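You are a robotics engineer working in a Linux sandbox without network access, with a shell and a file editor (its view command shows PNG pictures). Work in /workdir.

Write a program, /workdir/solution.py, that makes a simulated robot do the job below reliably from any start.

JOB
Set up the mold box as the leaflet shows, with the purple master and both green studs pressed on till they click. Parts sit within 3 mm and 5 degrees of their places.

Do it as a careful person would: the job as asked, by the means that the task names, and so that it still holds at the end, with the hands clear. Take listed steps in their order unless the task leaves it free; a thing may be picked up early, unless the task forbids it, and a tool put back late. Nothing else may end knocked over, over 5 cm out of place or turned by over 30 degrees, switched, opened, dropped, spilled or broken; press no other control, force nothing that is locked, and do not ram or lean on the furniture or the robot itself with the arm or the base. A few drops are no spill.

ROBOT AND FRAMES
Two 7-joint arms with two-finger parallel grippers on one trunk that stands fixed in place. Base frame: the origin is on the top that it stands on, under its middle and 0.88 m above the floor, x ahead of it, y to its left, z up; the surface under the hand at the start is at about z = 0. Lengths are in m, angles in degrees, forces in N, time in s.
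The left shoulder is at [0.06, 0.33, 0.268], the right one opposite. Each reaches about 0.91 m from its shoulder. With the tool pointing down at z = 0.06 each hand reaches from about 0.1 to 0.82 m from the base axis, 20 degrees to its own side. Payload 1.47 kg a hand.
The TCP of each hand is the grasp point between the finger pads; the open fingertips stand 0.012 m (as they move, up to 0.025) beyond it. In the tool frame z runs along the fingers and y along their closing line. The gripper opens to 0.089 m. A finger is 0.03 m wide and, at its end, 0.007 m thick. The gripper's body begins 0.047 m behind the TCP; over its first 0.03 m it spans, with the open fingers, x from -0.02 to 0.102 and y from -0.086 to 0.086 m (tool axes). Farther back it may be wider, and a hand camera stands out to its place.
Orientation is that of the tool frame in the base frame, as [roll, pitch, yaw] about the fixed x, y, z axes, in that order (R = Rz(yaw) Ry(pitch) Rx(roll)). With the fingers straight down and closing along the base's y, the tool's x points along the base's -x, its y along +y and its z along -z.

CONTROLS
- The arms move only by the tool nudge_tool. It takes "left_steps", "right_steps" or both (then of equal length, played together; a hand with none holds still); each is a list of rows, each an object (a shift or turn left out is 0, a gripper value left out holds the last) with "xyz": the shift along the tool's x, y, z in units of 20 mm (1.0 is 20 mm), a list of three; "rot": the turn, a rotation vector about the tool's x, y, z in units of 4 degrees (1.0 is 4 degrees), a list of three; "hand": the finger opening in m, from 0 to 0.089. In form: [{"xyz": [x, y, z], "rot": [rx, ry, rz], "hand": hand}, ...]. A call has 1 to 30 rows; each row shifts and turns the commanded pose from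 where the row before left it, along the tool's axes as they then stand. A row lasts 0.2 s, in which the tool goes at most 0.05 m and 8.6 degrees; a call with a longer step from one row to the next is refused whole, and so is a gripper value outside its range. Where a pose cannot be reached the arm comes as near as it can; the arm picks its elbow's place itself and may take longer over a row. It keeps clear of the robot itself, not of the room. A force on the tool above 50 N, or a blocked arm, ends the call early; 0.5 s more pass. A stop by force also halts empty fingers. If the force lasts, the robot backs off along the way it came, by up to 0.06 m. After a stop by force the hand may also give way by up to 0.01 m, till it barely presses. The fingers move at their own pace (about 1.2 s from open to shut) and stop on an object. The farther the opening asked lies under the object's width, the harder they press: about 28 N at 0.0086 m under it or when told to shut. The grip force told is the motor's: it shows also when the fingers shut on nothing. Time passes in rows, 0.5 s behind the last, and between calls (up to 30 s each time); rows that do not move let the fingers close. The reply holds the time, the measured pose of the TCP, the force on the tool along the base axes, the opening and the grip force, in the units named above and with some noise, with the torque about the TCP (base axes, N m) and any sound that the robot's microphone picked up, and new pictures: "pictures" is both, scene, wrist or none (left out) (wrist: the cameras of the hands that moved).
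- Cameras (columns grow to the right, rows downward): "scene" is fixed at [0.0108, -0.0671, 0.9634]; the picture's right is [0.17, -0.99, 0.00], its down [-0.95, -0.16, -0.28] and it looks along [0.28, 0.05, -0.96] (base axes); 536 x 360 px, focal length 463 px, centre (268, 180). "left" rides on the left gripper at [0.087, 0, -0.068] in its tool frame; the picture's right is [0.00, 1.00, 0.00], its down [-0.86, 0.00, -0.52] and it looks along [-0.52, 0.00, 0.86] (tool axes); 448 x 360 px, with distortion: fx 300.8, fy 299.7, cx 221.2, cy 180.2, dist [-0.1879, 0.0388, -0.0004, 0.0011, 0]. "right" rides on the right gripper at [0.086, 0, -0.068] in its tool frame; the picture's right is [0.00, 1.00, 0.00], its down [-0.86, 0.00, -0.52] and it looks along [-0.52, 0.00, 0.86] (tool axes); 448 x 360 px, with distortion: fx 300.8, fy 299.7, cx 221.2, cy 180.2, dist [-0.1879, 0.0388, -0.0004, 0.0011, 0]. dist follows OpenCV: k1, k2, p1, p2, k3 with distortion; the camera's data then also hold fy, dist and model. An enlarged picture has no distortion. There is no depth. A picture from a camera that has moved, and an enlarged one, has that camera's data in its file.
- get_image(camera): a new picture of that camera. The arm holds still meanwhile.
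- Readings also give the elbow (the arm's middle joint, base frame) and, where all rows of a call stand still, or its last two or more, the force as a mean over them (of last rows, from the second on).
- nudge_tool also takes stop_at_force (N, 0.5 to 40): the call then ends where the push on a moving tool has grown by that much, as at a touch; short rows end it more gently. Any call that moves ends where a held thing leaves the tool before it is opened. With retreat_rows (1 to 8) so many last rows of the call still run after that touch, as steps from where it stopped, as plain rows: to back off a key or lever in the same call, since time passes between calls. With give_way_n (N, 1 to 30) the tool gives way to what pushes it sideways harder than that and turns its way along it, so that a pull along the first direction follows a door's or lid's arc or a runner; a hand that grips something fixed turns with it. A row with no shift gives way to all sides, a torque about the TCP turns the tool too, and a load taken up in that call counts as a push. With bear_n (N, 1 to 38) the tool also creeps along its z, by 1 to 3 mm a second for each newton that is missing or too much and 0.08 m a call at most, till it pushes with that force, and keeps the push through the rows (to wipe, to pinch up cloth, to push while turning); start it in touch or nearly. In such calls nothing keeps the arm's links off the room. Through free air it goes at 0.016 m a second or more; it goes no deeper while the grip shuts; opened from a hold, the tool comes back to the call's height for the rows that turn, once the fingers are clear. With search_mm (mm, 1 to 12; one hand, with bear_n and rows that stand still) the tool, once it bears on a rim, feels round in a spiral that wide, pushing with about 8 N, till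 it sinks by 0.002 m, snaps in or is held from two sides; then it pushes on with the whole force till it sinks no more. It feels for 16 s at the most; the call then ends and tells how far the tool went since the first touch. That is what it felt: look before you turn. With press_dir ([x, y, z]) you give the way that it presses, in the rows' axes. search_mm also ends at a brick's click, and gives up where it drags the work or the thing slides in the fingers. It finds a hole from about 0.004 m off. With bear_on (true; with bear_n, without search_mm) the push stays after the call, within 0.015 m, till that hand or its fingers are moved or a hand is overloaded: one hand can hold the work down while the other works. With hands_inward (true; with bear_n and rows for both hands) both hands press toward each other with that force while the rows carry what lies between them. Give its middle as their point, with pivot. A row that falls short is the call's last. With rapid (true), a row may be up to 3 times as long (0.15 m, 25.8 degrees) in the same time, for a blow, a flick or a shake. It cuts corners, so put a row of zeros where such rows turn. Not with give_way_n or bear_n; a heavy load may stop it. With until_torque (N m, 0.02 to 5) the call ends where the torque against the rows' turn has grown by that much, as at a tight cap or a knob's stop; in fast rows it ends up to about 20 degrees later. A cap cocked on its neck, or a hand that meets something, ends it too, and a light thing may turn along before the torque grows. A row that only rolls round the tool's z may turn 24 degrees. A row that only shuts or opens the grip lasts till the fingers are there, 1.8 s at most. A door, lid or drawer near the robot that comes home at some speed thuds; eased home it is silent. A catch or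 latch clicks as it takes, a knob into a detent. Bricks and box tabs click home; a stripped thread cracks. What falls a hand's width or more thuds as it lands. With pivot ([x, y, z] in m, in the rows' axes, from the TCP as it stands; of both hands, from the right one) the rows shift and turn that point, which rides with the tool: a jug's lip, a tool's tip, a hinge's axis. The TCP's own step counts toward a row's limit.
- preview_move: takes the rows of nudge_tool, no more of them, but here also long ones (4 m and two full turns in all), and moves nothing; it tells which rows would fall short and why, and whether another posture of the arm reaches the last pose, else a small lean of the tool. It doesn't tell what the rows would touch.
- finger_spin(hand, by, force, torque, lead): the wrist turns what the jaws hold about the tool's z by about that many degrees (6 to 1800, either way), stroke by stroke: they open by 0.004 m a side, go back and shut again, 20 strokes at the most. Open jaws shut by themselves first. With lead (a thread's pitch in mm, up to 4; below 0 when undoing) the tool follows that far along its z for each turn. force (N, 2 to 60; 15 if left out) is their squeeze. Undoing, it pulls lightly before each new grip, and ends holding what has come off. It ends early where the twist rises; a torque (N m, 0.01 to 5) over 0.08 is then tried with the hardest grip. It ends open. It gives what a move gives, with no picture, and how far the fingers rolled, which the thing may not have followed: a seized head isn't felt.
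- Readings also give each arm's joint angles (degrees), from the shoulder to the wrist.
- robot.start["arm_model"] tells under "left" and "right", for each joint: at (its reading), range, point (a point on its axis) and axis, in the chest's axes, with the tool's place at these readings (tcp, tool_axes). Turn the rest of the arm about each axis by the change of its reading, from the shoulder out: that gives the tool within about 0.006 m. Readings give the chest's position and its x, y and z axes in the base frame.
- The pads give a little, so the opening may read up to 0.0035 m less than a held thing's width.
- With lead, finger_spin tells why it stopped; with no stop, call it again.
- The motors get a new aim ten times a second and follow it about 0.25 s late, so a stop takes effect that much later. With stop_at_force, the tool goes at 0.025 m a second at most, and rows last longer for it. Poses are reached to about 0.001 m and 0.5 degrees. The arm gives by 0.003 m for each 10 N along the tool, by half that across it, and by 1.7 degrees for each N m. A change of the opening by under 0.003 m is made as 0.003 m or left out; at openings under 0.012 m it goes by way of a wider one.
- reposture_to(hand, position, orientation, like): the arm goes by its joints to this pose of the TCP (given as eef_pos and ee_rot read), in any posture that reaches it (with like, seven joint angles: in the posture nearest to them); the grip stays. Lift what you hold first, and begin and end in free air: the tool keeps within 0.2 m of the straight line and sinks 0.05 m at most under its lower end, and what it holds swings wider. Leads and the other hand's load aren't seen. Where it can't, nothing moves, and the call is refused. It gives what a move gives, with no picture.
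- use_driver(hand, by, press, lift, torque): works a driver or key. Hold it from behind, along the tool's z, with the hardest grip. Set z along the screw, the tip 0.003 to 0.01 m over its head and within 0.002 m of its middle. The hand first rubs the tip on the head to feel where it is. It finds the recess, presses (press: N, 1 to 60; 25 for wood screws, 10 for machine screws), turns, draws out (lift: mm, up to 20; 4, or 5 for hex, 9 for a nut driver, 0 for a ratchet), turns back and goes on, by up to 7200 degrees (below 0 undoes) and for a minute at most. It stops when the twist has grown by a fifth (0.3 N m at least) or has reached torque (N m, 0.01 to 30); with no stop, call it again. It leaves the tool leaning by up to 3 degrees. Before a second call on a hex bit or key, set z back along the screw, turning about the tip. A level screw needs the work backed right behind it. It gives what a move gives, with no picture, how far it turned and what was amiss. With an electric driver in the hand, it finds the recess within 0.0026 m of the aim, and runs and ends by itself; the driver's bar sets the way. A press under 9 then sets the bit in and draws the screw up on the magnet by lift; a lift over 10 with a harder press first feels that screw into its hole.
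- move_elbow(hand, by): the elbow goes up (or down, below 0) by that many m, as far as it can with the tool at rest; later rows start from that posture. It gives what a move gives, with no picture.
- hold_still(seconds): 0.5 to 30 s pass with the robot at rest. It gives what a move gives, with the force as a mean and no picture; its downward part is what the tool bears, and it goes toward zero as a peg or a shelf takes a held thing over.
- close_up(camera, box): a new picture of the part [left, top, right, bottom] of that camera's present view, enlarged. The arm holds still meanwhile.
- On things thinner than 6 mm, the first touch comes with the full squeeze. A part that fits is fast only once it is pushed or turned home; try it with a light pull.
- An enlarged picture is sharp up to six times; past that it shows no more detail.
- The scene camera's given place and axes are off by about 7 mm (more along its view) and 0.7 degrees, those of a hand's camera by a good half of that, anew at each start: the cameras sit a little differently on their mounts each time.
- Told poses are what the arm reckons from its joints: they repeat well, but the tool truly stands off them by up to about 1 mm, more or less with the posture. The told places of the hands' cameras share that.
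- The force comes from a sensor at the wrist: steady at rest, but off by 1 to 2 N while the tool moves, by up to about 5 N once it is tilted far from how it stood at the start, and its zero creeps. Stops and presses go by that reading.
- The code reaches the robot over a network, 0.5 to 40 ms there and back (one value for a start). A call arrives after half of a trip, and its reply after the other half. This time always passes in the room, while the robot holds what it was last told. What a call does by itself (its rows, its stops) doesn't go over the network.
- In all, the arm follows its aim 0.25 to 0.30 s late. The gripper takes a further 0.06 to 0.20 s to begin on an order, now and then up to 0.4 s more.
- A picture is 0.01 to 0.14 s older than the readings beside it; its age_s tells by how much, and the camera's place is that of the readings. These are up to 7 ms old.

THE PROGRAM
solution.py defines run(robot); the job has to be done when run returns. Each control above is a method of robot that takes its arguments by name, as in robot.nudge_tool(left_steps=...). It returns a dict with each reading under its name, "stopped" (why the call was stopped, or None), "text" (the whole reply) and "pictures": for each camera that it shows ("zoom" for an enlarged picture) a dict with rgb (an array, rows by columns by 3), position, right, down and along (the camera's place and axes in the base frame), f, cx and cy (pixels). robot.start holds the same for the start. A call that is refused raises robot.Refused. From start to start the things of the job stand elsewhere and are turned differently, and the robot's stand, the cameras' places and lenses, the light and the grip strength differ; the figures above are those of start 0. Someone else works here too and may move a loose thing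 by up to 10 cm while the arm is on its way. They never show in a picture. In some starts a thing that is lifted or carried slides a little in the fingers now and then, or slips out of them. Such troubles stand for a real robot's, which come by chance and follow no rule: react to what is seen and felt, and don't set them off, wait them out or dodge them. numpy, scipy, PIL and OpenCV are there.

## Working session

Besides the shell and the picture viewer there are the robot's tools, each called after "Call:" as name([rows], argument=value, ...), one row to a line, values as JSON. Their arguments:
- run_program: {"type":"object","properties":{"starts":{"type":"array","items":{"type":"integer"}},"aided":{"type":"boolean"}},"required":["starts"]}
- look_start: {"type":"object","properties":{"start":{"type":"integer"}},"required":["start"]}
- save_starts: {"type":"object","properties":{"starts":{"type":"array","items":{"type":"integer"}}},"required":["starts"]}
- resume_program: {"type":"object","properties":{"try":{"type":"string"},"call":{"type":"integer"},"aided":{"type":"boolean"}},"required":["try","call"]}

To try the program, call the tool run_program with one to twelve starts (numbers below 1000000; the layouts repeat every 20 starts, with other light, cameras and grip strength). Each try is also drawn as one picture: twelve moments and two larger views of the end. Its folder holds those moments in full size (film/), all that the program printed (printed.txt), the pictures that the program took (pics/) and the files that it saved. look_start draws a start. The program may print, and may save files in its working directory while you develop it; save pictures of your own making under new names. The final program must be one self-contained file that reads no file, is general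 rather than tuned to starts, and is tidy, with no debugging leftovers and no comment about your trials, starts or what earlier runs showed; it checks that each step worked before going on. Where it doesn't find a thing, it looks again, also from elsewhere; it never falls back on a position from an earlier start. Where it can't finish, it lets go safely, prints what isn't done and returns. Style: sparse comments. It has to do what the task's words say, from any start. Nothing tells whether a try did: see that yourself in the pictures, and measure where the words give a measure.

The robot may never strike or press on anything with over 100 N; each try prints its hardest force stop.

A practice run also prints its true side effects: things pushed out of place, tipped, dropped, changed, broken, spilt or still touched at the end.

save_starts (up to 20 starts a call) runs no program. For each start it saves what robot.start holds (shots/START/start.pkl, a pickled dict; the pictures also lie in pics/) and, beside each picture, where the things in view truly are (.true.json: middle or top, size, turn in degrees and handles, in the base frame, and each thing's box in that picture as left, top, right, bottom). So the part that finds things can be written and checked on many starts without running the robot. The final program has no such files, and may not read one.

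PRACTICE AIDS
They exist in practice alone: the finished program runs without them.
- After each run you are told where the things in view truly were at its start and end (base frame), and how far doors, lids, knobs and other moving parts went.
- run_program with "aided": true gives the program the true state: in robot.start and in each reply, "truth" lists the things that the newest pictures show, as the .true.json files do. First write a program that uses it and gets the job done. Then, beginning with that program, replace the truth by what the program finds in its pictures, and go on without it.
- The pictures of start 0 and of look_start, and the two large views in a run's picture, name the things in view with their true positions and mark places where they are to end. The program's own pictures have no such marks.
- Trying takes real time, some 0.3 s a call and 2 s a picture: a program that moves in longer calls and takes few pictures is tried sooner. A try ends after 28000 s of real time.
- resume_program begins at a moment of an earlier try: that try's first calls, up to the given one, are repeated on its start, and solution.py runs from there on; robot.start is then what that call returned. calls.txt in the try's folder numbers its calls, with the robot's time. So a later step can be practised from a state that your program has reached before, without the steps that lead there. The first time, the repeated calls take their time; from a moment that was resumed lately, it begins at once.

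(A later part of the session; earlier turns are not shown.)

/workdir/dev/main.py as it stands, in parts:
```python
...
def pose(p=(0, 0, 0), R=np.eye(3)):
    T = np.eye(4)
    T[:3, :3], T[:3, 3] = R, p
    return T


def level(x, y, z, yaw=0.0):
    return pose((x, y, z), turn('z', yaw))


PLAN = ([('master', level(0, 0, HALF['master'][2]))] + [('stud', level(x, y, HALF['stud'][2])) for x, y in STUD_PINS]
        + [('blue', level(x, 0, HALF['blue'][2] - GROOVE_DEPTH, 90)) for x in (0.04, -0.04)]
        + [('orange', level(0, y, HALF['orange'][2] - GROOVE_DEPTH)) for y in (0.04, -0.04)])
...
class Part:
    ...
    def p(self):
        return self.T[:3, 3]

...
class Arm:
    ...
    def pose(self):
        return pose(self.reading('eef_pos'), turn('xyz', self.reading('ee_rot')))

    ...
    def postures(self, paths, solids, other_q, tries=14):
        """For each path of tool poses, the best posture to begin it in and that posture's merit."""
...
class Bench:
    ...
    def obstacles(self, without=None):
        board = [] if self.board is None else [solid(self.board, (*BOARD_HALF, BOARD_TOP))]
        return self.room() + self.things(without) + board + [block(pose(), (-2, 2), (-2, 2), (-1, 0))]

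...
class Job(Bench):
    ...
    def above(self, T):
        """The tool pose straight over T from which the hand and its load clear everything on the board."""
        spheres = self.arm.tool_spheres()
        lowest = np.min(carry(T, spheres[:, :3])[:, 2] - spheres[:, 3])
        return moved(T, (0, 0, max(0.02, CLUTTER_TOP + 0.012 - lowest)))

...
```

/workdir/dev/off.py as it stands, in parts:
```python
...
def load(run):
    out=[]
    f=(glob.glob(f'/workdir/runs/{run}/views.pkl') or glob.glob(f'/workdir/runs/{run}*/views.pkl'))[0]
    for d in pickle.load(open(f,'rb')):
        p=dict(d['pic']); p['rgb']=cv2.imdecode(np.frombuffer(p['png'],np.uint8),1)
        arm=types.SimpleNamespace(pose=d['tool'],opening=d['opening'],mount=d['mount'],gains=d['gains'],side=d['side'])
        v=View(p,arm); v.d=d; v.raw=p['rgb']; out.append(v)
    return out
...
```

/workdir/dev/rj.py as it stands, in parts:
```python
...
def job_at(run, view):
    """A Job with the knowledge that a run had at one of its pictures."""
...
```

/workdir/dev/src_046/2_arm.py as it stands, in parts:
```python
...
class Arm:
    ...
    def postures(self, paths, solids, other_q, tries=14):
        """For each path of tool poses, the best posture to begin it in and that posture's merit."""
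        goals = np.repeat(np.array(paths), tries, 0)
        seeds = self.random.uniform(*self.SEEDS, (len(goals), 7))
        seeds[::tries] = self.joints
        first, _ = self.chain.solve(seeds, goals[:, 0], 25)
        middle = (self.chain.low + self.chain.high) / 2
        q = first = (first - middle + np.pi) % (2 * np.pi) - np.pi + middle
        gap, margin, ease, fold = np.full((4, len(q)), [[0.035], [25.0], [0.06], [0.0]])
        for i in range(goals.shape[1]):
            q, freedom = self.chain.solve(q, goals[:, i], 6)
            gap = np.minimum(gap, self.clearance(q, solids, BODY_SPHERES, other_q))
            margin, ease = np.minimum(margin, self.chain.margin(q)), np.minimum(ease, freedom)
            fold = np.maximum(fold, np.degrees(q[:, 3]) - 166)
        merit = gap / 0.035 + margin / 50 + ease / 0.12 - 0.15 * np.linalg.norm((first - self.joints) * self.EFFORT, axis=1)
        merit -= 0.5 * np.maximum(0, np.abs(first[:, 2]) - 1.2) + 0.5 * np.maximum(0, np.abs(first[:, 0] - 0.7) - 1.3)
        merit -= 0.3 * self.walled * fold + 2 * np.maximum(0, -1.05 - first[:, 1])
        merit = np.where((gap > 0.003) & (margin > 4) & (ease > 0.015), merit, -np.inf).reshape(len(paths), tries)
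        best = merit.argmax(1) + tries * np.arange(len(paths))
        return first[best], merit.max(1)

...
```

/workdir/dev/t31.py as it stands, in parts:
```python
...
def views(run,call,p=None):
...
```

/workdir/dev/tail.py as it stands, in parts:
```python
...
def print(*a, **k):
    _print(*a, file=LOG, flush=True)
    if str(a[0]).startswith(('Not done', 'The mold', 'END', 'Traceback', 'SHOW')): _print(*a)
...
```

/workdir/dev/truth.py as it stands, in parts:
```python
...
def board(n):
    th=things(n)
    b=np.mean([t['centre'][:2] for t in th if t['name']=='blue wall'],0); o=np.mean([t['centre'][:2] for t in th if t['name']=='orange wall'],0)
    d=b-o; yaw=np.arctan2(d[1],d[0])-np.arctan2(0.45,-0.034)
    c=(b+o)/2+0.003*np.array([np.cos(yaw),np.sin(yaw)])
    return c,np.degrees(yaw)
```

View /workdir/runs/047_start154/film.png

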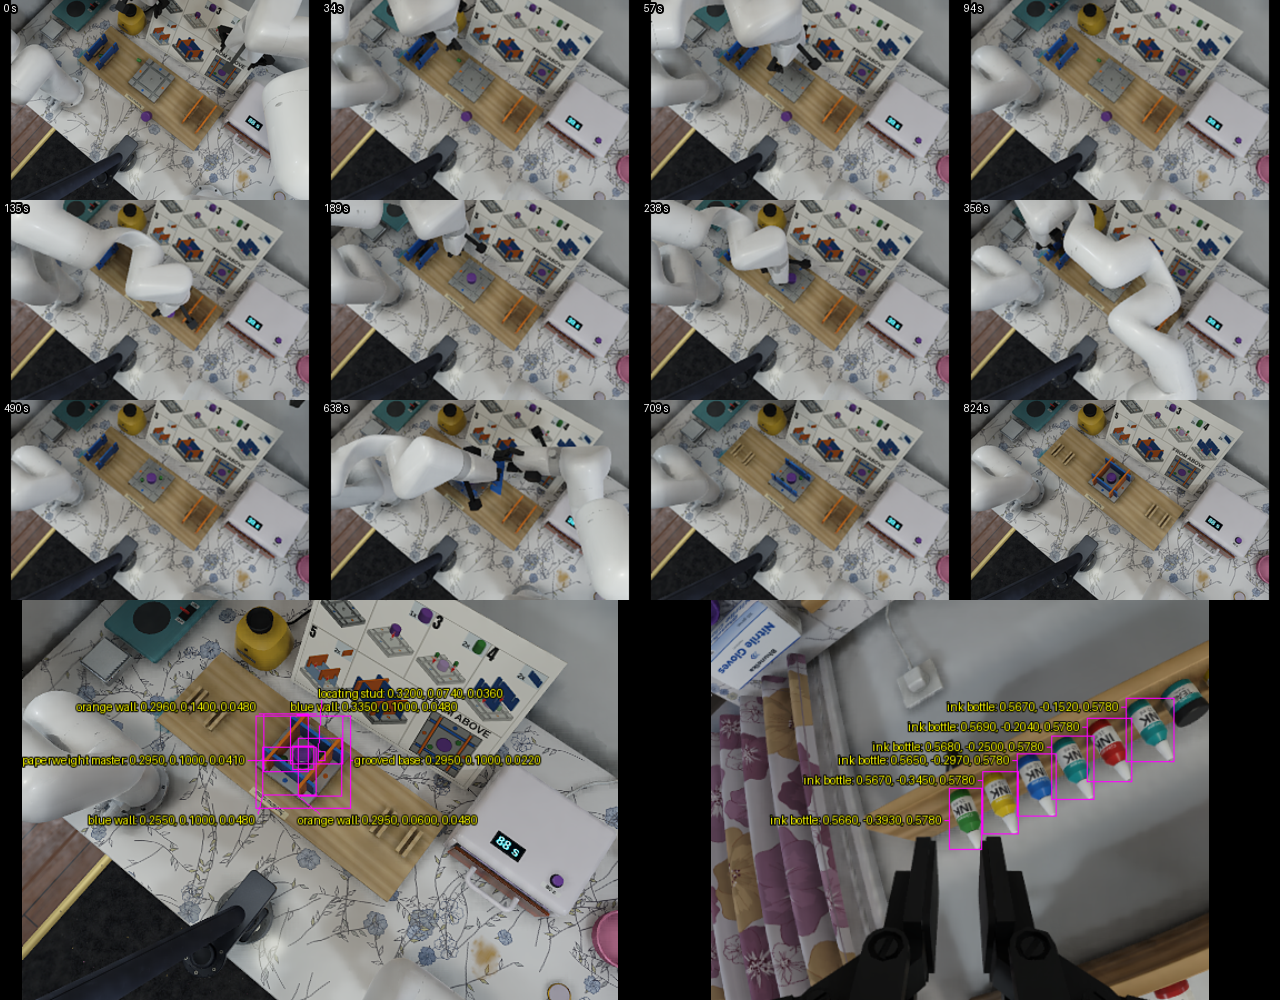

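```bash
cd /workdir/dev; sed -n 83,125p ../runs/047_start156/log.txt | cut -c1-170; cat rj.py; grep -c "out of reach" ../runs/0[34]*/log.txt | grep -v ":0"
```

```text
  refine 0.55 n48 blue [0.2349 0.2191 0.036 ] tilt 0 az -180 | no truth
  picked #283 right head 0 w 0.006 in_hand [ 0.     -0.      0.0283] q [ 49.  27.  28.  96. -14.  61.  81.]
  base True [0.1798 0.0992 0.0265] -175.5 0.05 [4] no truth
  HELD blue not in view 0.006
      #291 touch 3 at [-0.2  0.1  7.4]
      #294 touch 7 at [-0.2  0.7  4.9]
  let go #294 [0.1397 0.0967 0.0761] part [0.1397 0.0967 0.0478] head -86 q [   2.   40.   80.  132.  -52.   54. -158.]
STEP #295 advance ['blue'] t=447 cpu=29
  refine 0.37 n48 blue [0.1392 0.0955 0.0475] tilt 0 az -86 | no truth
  seated True drift 0.2 [4] blue [0.1398 0.0955 0.0475] tilt 0 az -85 | no truth
  refine 0.21 n48 blue [0.2149 0.3449 0.036 ] tilt 0 az 180 | no truth
  refine 0.21 n48 blue [0.2149 0.3451 0.036 ] tilt 0 az 180 | no truth
  picked #312 right head 0 w 0.006 in_hand [ 0.0001 -0.      0.0286] q [ 59.  60.  45.  47. -38.  84.  90.]
  base True [0.1796 0.0992 0.0271] -175.4 0.03 [3] no truth
  HELD blue not in view 0.006
      #321 touch 3 at [ 0.  -0.2  6.9]
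      #324 touch 7 at [ 0.4 -0.1  4.8]
  let go #324 [0.2199 0.1023 0.0764] part [0.22   0.1023 0.0478] head 94 q [ 44.  13.  26. 130.  -9.  39. -18.]
STEP #325 advance ['orange'] t=486 cpu=30
  refine 0.12 n34 blue [0.219  0.1024 0.0481] tilt 0 az -85 | no truth
  seated True drift -0.4 [3] blue [0.2193 0.1025 0.0481] tilt 0 az -85 | no truth
  refine 0.46 n48 blue [0.1393 0.0953 0.0481] tilt 0 az -86 | no truth
  seated True drift 0.5 [3] blue [0.1397 0.0953 0.0481] tilt 0 az -85 | no truth
  refine 0.89 n48 orange [ 0.2483 -0.1058  0.036 ] tilt 0 az 179 | no truth
  refine 0.44 n48 orange [ 0.2483 -0.105   0.036 ] tilt 0 az -180 | no truth
  picked #344 right head 180 w 0.006 in_hand [0.     0.     0.0279] q [  72.  -33.  -22.  157.  -14.   55. -118.]
  base True [0.1793 0.0994 0.027 ] -175.4 0.03 [3] no truth
  HELD orange not in view 0.006
      #352 touch 3 at [0.2 0.7 7.3]
      #355 touch 7 at [ 0.8  0.4 14.3]
      #359 touch 7 at [1.2 0.7 4.8]
  let go #359 [0.1835 0.0603 0.076 ] part [0.1836 0.0603 0.0481] head 5 q [ 58.   4.  14. 141.  -2.  35.  69.]
STEP #360 advance ['orange'] t=534 cpu=31
  refine 0.25 n48 orange [0.1807 0.0589 0.0477] tilt 0 az -175 | no truth
  seated True drift 0.0 [2] orange [0.1825 0.0593 0.0477] tilt 0 az -175 | no truth
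  refine 0.77 n48 orange [ 0.2486 -0.1657  0.036 ] tilt 0 az 180 | no truth
  refine 0.69 n48 orange [ 0.2486 -0.1647  0.036 ] tilt 0 az 180 | no truth
  picked #378 right head 0 w 0.006 in_hand [ 0.0004 -0.      0.0274] q [ 89. -58. -45. 161. -39.  72.  75.]
  base True [0.1795 0.0991 0.0267] -175.5 0.00 [2] no truth
  HELD orange not in view 0.006
      #386 touch 3 at [0.5 0.2 7.3]
      #391 touch 7 at [0.2 0.3 5.1]
  let go #391 [0.177  0.1394 0.0755] part [0.1766 0.1394 0.0481] head -175 q [ 43.  19.  34. 124. -16.  41. -97.]
from off import *
import main
def job_at(run, view):
    """A Job with the knowledge that a run had at one of its pictures."""
    st=pickle.load(open(f'/workdir/runs/{run}/start.pkl','rb'))
    j=main.Job(types.SimpleNamespace(start=st))
    d=load(run)[view].d
    states=pickle.load(open(f'/workdir/runs/{run}/states.pkl','rb'))
    s=pickle.loads(states[min(states)])
    j.board,j.base,j.cleats,j.surveyed=d['board'],d['base'],s['cleats'],True; j.zones=room_solids(j.board)
    for k,T,seat in d['parts']:
        p=Part(k,T); p.seat=seat; j.parts.append(p)
    return j,d
../runs/031_start106/log.txt:7
../runs/041_start128/log.txt:1
../runs/042_start144/log.txt:1
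../runs/043_start144/log.txt:2
../runs/044_start144/log.txt:3
../runs/045_start144/log.txt:5
../runs/047_start156/log.txt:2
```

```bash
cd /workdir/dev; cat tail.py; cat x_res.py
```

```text
# ======== development tail ========
import pickle, time, traceback, sys
_print = print
LOG, MOVES = open('log.txt', 'w'), open('moves.txt', 'w')
def print(*a, **k):
    _print(*a, file=LOG, flush=True)
    if str(a[0]).startswith(('Not done', 'The mold', 'END', 'Traceback', 'SHOW')): _print(*a)
np.set_printoptions(precision=4, suppress=True, linewidth=200)
DEV = dict(views=[], truth={}, calls=0, t0=time.process_time(), job=None, tag='')
TN = {'master': 'paperweight master', 'stud': 'locating stud', 'blue': 'blue wall', 'orange': 'orange wall', 'base': 'grooved base'}
def _near(kind, p):
    c = [t for t in DEV['truth'].get('now', []) if t['name'] == TN[kind]]
    if not c: return 'no truth'
    t = min(c, key=lambda t: np.linalg.norm(np.array(t['centre'])[:2] - p[:2]))
    e = (p - t['centre']) * 1000
    if kind == 'base': e[2] -= 5
    return 'err %s true %s yaw %d tilt %d' % (e.round(1), t['centre'], t['yaw'], t['tilt'])
_call = Link.call
def call(self, name, **kw):
    DEV['calls'] += 1
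    try:
        r = _call(self, name, **kw)
    except Setback as e:
        h = kw.get('hand', 'right')
        print('      #%d REFUSED' % DEV['calls'], str(e)[:200], {k: np.round(v, 3).tolist() if isinstance(v, list) and k != h + '_steps' and 'steps' not in k else v for k, v in kw.items() if 'steps' not in k}, 'from', self.readings[h + '_joint angles'], self.readings[h + '_eef_pos'])
        raise
    if 'truth' in r and r.get('pictures'): DEV['truth']['now'] = r['truth']
    ex = [l[:170] for l in r['text'].split('\n') if l and not l.startswith(('left', 'right', 'chest', 'clock', 'truth', 'picture', 'scene', 'zoom', 'head pan', 'stops so far'))]
    ex = [l for l in ex if 'changed by as much' not in l]
    if ex and name not in ('get_image', 'close_up') and 'every row' not in ex[0]: print('      #%d' % DEV['calls'], name, ex)
    h = kw.get('hand') or ('left' if 'left_steps' in kw else 'right')
    if 'left_eef_pos' in r: _print(DEV['calls'], name, h, r[h + '_eef_pos'], r[h + '_ee_rot'], r[h + '_joint angles'], r[h + '_force'], r[h + '_grip_width'], np.round(kw['like']).tolist() if 'like' in kw else (len(kw.get(h + '_steps', [])), kw.get('stop_at_force')), r['stopped'] and r['stopped'][:60], file=MOVES, flush=True)
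    if r.get('pictures'): DEV['pic'] = list(r['pictures'].values())[0]
    return r
Link.call = call
_vinit = View.__init__
def vinit(self, picture, arm):
    _vinit(self, picture, arm)
    p = dict(picture); p['png'] = cv2.imencode('.png', p.pop('rgb'))[1].tobytes()
    j = DEV['job']
    DEV['views'].append(dict(pic=p, call=DEV['calls'], side=arm.side, tool=arm.pose, opening=arm.opening, mount=arm.mount, gains=arm.gains, truth=DEV['truth'].get('now'),
        held=arm.held.kind if arm.held else None, in_hand=arm.in_hand, tag=[f.name for f in traceback.extract_stack()[-7:-2]], base=j.base, board=j.board, parts=[(q.kind, q.T, q.seat) for q in j.parts]))
View.__init__ = vinit
def _wrap(cls, name, after=None, before=None):
    f = getattr(cls, name)
    def g(self, *a, **k):
        if before: before(self, *a, **k)
        r = f(self, *a, **k)
        if after: after(self, r, *a, **k)
        return r
    g.__name__ = name
    setattr(cls, name, g)
def _pp(part): return '%s %s tilt %.0f az %.0f | %s' % (part.kind, part.p, tilt_of(part.T), azimuth(part.T[:3, 0 if part.kind in WALLS else 2]), _near(part.kind, part.p))
_fo = fit_outline
def fit_outline(*a):
    r = _fo(*a); DEV['misfit'] = r[1]; DEV['n'] = len(a[1]); return r
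_fr = fit_free
def fit_free(*a):
    r = _fr(*a); DEV['misfit'] = r[1]; return r
_fb = fit_base
def fit_base(*a):
    r = _fb(*a); DEV['bfit'] = (r[2], [len(m) for _, m in a[0]]); return r
_wrap(Bench, 'find_parts', lambda s, r: print('survey board', s.board[:2, 3], round(azimuth(s.board[:3, 0]), 1), 'base', None if s.base is None else s.base[:3, 3], [(p.kind, _near(p.kind, p.p)[4:22]) for p in s.parts]))
_wrap(Bench, 'calibrate', lambda s, r, arm: print('calibrated', arm.side, (arm.mount[:3, 3] * 1000).round(1), Rotation.from_matrix(arm.mount[:3, :3]).as_rotvec(degrees=True).round(2), '%.2f' % (DEV['bfit'][0] * 1000), DEV['bfit'][1], _near('base', s.base[:3, 3])))
_wrap(Bench, 'measure_base', lambda s, r: print('  base', r, s.base[:3, 3], round(azimuth(s.base[:3, 0]), 1), '%.2f' % (DEV['bfit'][0] * 1000), DEV['bfit'][1], _near('base', s.base[:3, 3])))
def _held(s, r):
    a = s.arm
    if a.held:
        c = [t for t in DEV['truth'].get('now', []) if t['name'] == TN[a.held.kind]]
        E = a.pose @ a.in_hand
        if c:
            t = min(c, key=lambda t: np.linalg.norm(np.array(t['centre']) - E[:3, 3]))
            print('  HELD', a.held.kind, 'true-exp(tool)', (a.pose[:3, :3].T @ (t['centre'] - E[:3, 3]) * 1000).round(1), 'tilt', t['tilt'], 'exp %.0f' % tilt_of(E), 'w', a.opening, 'gf', a.reading('gripper_force'))
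        else: print('  HELD', a.held.kind, 'not in view', a.opening)
_wrap(Bench, 'measure_base', _held)
_hs = View.hole_shade
def hs(self, part):
    r = _hs(self, part); print('    shade %.2f' % r); return r
View.hole_shade = hs
_wrap(Bench, 'inspect', lambda s, r, p: print('  inspect %.2f' % DEV['misfit'], s.arm.side, _pp(p)))
_wrap(Bench, 'refine', lambda s, r, p, *a: print('  refine %.2f n%d' % (r, DEV['n']), _pp(p)))
_wrap(Job, 'pick', lambda s, r, p, *a, **k: print('  picked #%d' % DEV['calls'], s.arm.side, 'head %.0f' % azimuth(s.arm.pose[:3, 0]), 'w', s.arm.opening, 'in_hand', s.arm.in_hand[:3, 3], 'q', np.degrees(s.arm.joints).round()))
_wrap(Job, 'let_go', None, lambda s, *a, **k: print('  let go #%d' % DEV['calls'], s.arm.pose[:3, 3], 'part', (s.arm.pose @ s.arm.in_hand)[:3, 3], 'head %.0f' % azimuth(s.arm.pose[:3, 0]), 'q', np.degrees(s.arm.joints).round()))
_wrap(Bench, 'sits', lambda s, r, p: print('  seated', r, 'drift %.1f' % (p.drift * 1000), DEV['bfit'][1], _pp(p)))
_wrap(Job, 'attempt', None, lambda s, step, *a: print('STEP #%d' % DEV['calls'], step.__name__, [k for k, _ in s.missing()[:1]], 't=%.0f cpu=%.0f' % (s.link.readings['clock'], time.process_time() - DEV['t0'])))
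def _state(s):
    DEV.setdefault('states', {})[DEV['calls']] = pickle.dumps(dict(board=s.board, base=s.base, cleats=s.cleats, clicks=s.link.clicks, arm=s.arm.side, doubts=s.doubts,
        arms=[(a.mount, a.gains, a.aim) for a in s.arms], parts=[(p.kind, p.T, next((i for i, (_, t) in enumerate(PLAN) if t is p.seat), None), p.drift) for p in s.parts]))
    pickle.dump(DEV['states'], open('states.pkl', 'wb'))
_wrap(Job, 'advance', None, _state)
_wrap(Job, 'hand_over', lambda s, r: print('  handed over #%d' % DEV['calls'], s.arm.side, s.arm.opening))
def restore(robot, name, call):
    first = pickle.load(open('/workdir/runs/%s/start.pkl' % name, 'rb'))
    robot.start = {**first, **robot.start, 'pictures': first['pictures']}
    d = pickle.loads(pickle.load(open('/workdir/runs/%s/states.pkl' % name, 'rb'))[call])
    j = Job(robot); j.board, j.base, j.cleats, j.link.clicks, j.doubts, j.base_seen = d['board'], d['base'], d['cleats'], d['clicks'], d['doubts'], True; j.surveyed = True; j.zones = room_solids(j.board)
    for a, (m, g, aim) in zip(j.arms, d['arms']):
        a.mount, a.gains, a.aim, a.calibrated = m, g, aim, True
        if a.side == d['arm']: j.arm = a
    for k, T, i, drift in d['parts']:
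        p = Part(k, T); p.seat, p.drift = None if i is None else PLAN[i][1], drift; j.parts.append(p)
    DEV['calls'] = call
    return j
def _sl(s, r, T, step=0.03, stop=None):
    if r: print('      #%d touch' % DEV['calls'], stop, 'at', ((s.pose[:3, 3] - T[:3, 3]) * 1000).round(1))
_wrap(Arm, 'slide', _sl)
_jinit = Bench.__init__
def jinit(self, robot):
    DEV['job'] = self; _jinit(self, robot)
Bench.__init__ = jinit
_run = run
def run(robot):
    try:
        if 'arm_model' in robot.start: pickle.dump({k: robot.start[k] for k in robot.start if k != 'truth'}, open('start.pkl', 'wb'))
        _run(robot)
    except Exception:
        print(traceback.format_exc()[-900:].join(['Traceback ', '']))
    print('END calls', DEV['calls'], 'views', len(DEV['views']), 'cpu %.0f' % (time.process_time() - DEV['t0']))
    pickle.dump(DEV['views'], open('views.pkl', 'wb'))

def _drop(arm):
    kind = arm.held.kind
    print('SHOW drop', kind, (arm.pose @ arm.in_hand)[:3, 3].round(3), '#%d' % DEV['calls'])
    arm.link.call('nudge_tool', **{arm.side + '_steps': [{'hand': min(0.089, arm.opening + 0.012)}, {}, {}]})
    arm.grip(0)
    part, arm.held = arm.held, None
    raise Slipped(arm, part)
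_hob = Job.hover_over_base
def hob(self, *a, **k):
    path = _hob(self, *a, **k)
    arm = self.arm
    if arm.held and DROPS and DROPS[0][0] == arm.held.kind and DROPS[0][1] <= len(self.seated(arm.held.kind)):
        _, _, dx, dy, dz, yaw = DROPS.pop(0)
        T = moved(arm.aim, (dx / 1000, dy / 1000, dz / 1000)) @ level(0, 0, 0, yaw)
        arm.slide(T, 0.01)
        _drop(arm)
    return path
Job.hover_over_base = hob
def _run(robot):
    job = restore(robot, NAME, CALL)
    try:
        if not any(job.attempt(job.advance) for _ in range(40)):
            raise GiveUp('the parts do not stay in their places')
        print('The mold box is set up.')
    except GiveUp as reason:
        print(f"Not done, as {reason}.")
    finally:
        job.withdraw()
```

```bash
cd /workdir/dev; cat > t36.py <<'E'
from rj import *
import time
vs=pickle.load(open('/workdir/runs/047_start156/views.pkl','rb'))
i=[k for k,v in enumerate(vs) if v['call']>=230][0]
j,d=job_at('047_start156',i)
print(j.base[:3,3], j.board[:3,3])
part=[p for p in j.parts if p.kind=='blue'][0]
for arm in j.arms:
    arm.held=part; arm.in_hand=pose((0,0,0.028),np.diag([1.,-1,-1])); j.arm=arm
    for k in (3,4,5,6):
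        seat=PLAN[k][1]
        paths=[[j.base@seat@level(0,0,0,f)@np.linalg.inv(arm.in_hand)] for f in (0,180)]
        paths=[[j.above(p[0]),*p] for p in paths]
        out=[]
        for tries in (14,60):
            t=time.time()
            ms=[arm.postures(paths,j.obstacles(),arm.REST,tries)[1].max() for _ in range(10)]
            out.append('%d: ok %d best %.2f med %.2f (%.2fs)'%(tries,np.isfinite(ms).sum(),max(ms),np.median(ms),(time.time()-t)/10))
        print(arm.side,k,paths[0][1][:2,3],out)
    arm.held=None
E
python3 t36.py
```

```text
[0.1797 0.0991 0.0268] [0.235 0.089 0.   ]
left 3 [0.1398 0.0959] ['14: ok 10 best 0.81 med 0.77 (0.02s)', '60: ok 10 best 0.82 med 0.80 (0.05s)']
left 4 [0.2195 0.1023] ['14: ok 10 best 1.65 med 1.59 (0.03s)', '60: ok 10 best 1.65 med 1.65 (0.05s)']
left 5 [0.1828 0.0592] ['14: ok 10 best 1.67 med 1.67 (0.03s)', '60: ok 10 best 1.67 med 1.67 (0.05s)']
left 6 [0.1765 0.139 ] ['14: ok 10 best -0.60 med -0.63 (0.02s)', '60: ok 10 best -0.59 med -0.60 (0.05s)']
right 3 [0.1398 0.0959] ['14: ok 4 best 1.32 med -inf (0.02s)', '60: ok 8 best 1.30 med 1.10 (0.05s)']
right 4 [0.2195 0.1023] ['14: ok 10 best 1.88 med 1.88 (0.02s)', '60: ok 10 best 1.88 med 1.88 (0.05s)']
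right 5 [0.1828 0.0592] ['14: ok 10 best 1.84 med 1.84 (0.02s)', '60: ok 10 best 1.84 med 1.84 (0.05s)']
right 6 [0.1765 0.139 ] ['14: ok 10 best 1.85 med 1.84 (0.02s)', '60: ok 10 best 1.86 med 1.85 (0.05s)']
```

```bash
cd /workdir/dev; python3 - <<'E'
p='src/2_arm.py'
s=open(p).read()
old="""        best = merit.argmax(1) + tries * np.arange(len(paths))
"""
new="""        if self.held and merit.size < 300 and not np.isfinite(merit).any():
            return self.postures(paths, solids, other_q, 5 * tries)
        best = merit.argmax(1) + tries * np.arange(len(paths))
"""
assert s.count(old)==1
open(p,'w').write(s.replace(old,new))
E
./build.sh; python3 t36.py | grep "right 3"
```

```text
1786 main.py
right 3 [0.1398 0.0959] ['14: ok 10 best 1.30 med 1.13 (0.07s)', '60: ok 10 best 1.32 med 1.22 (0.07s)']
```

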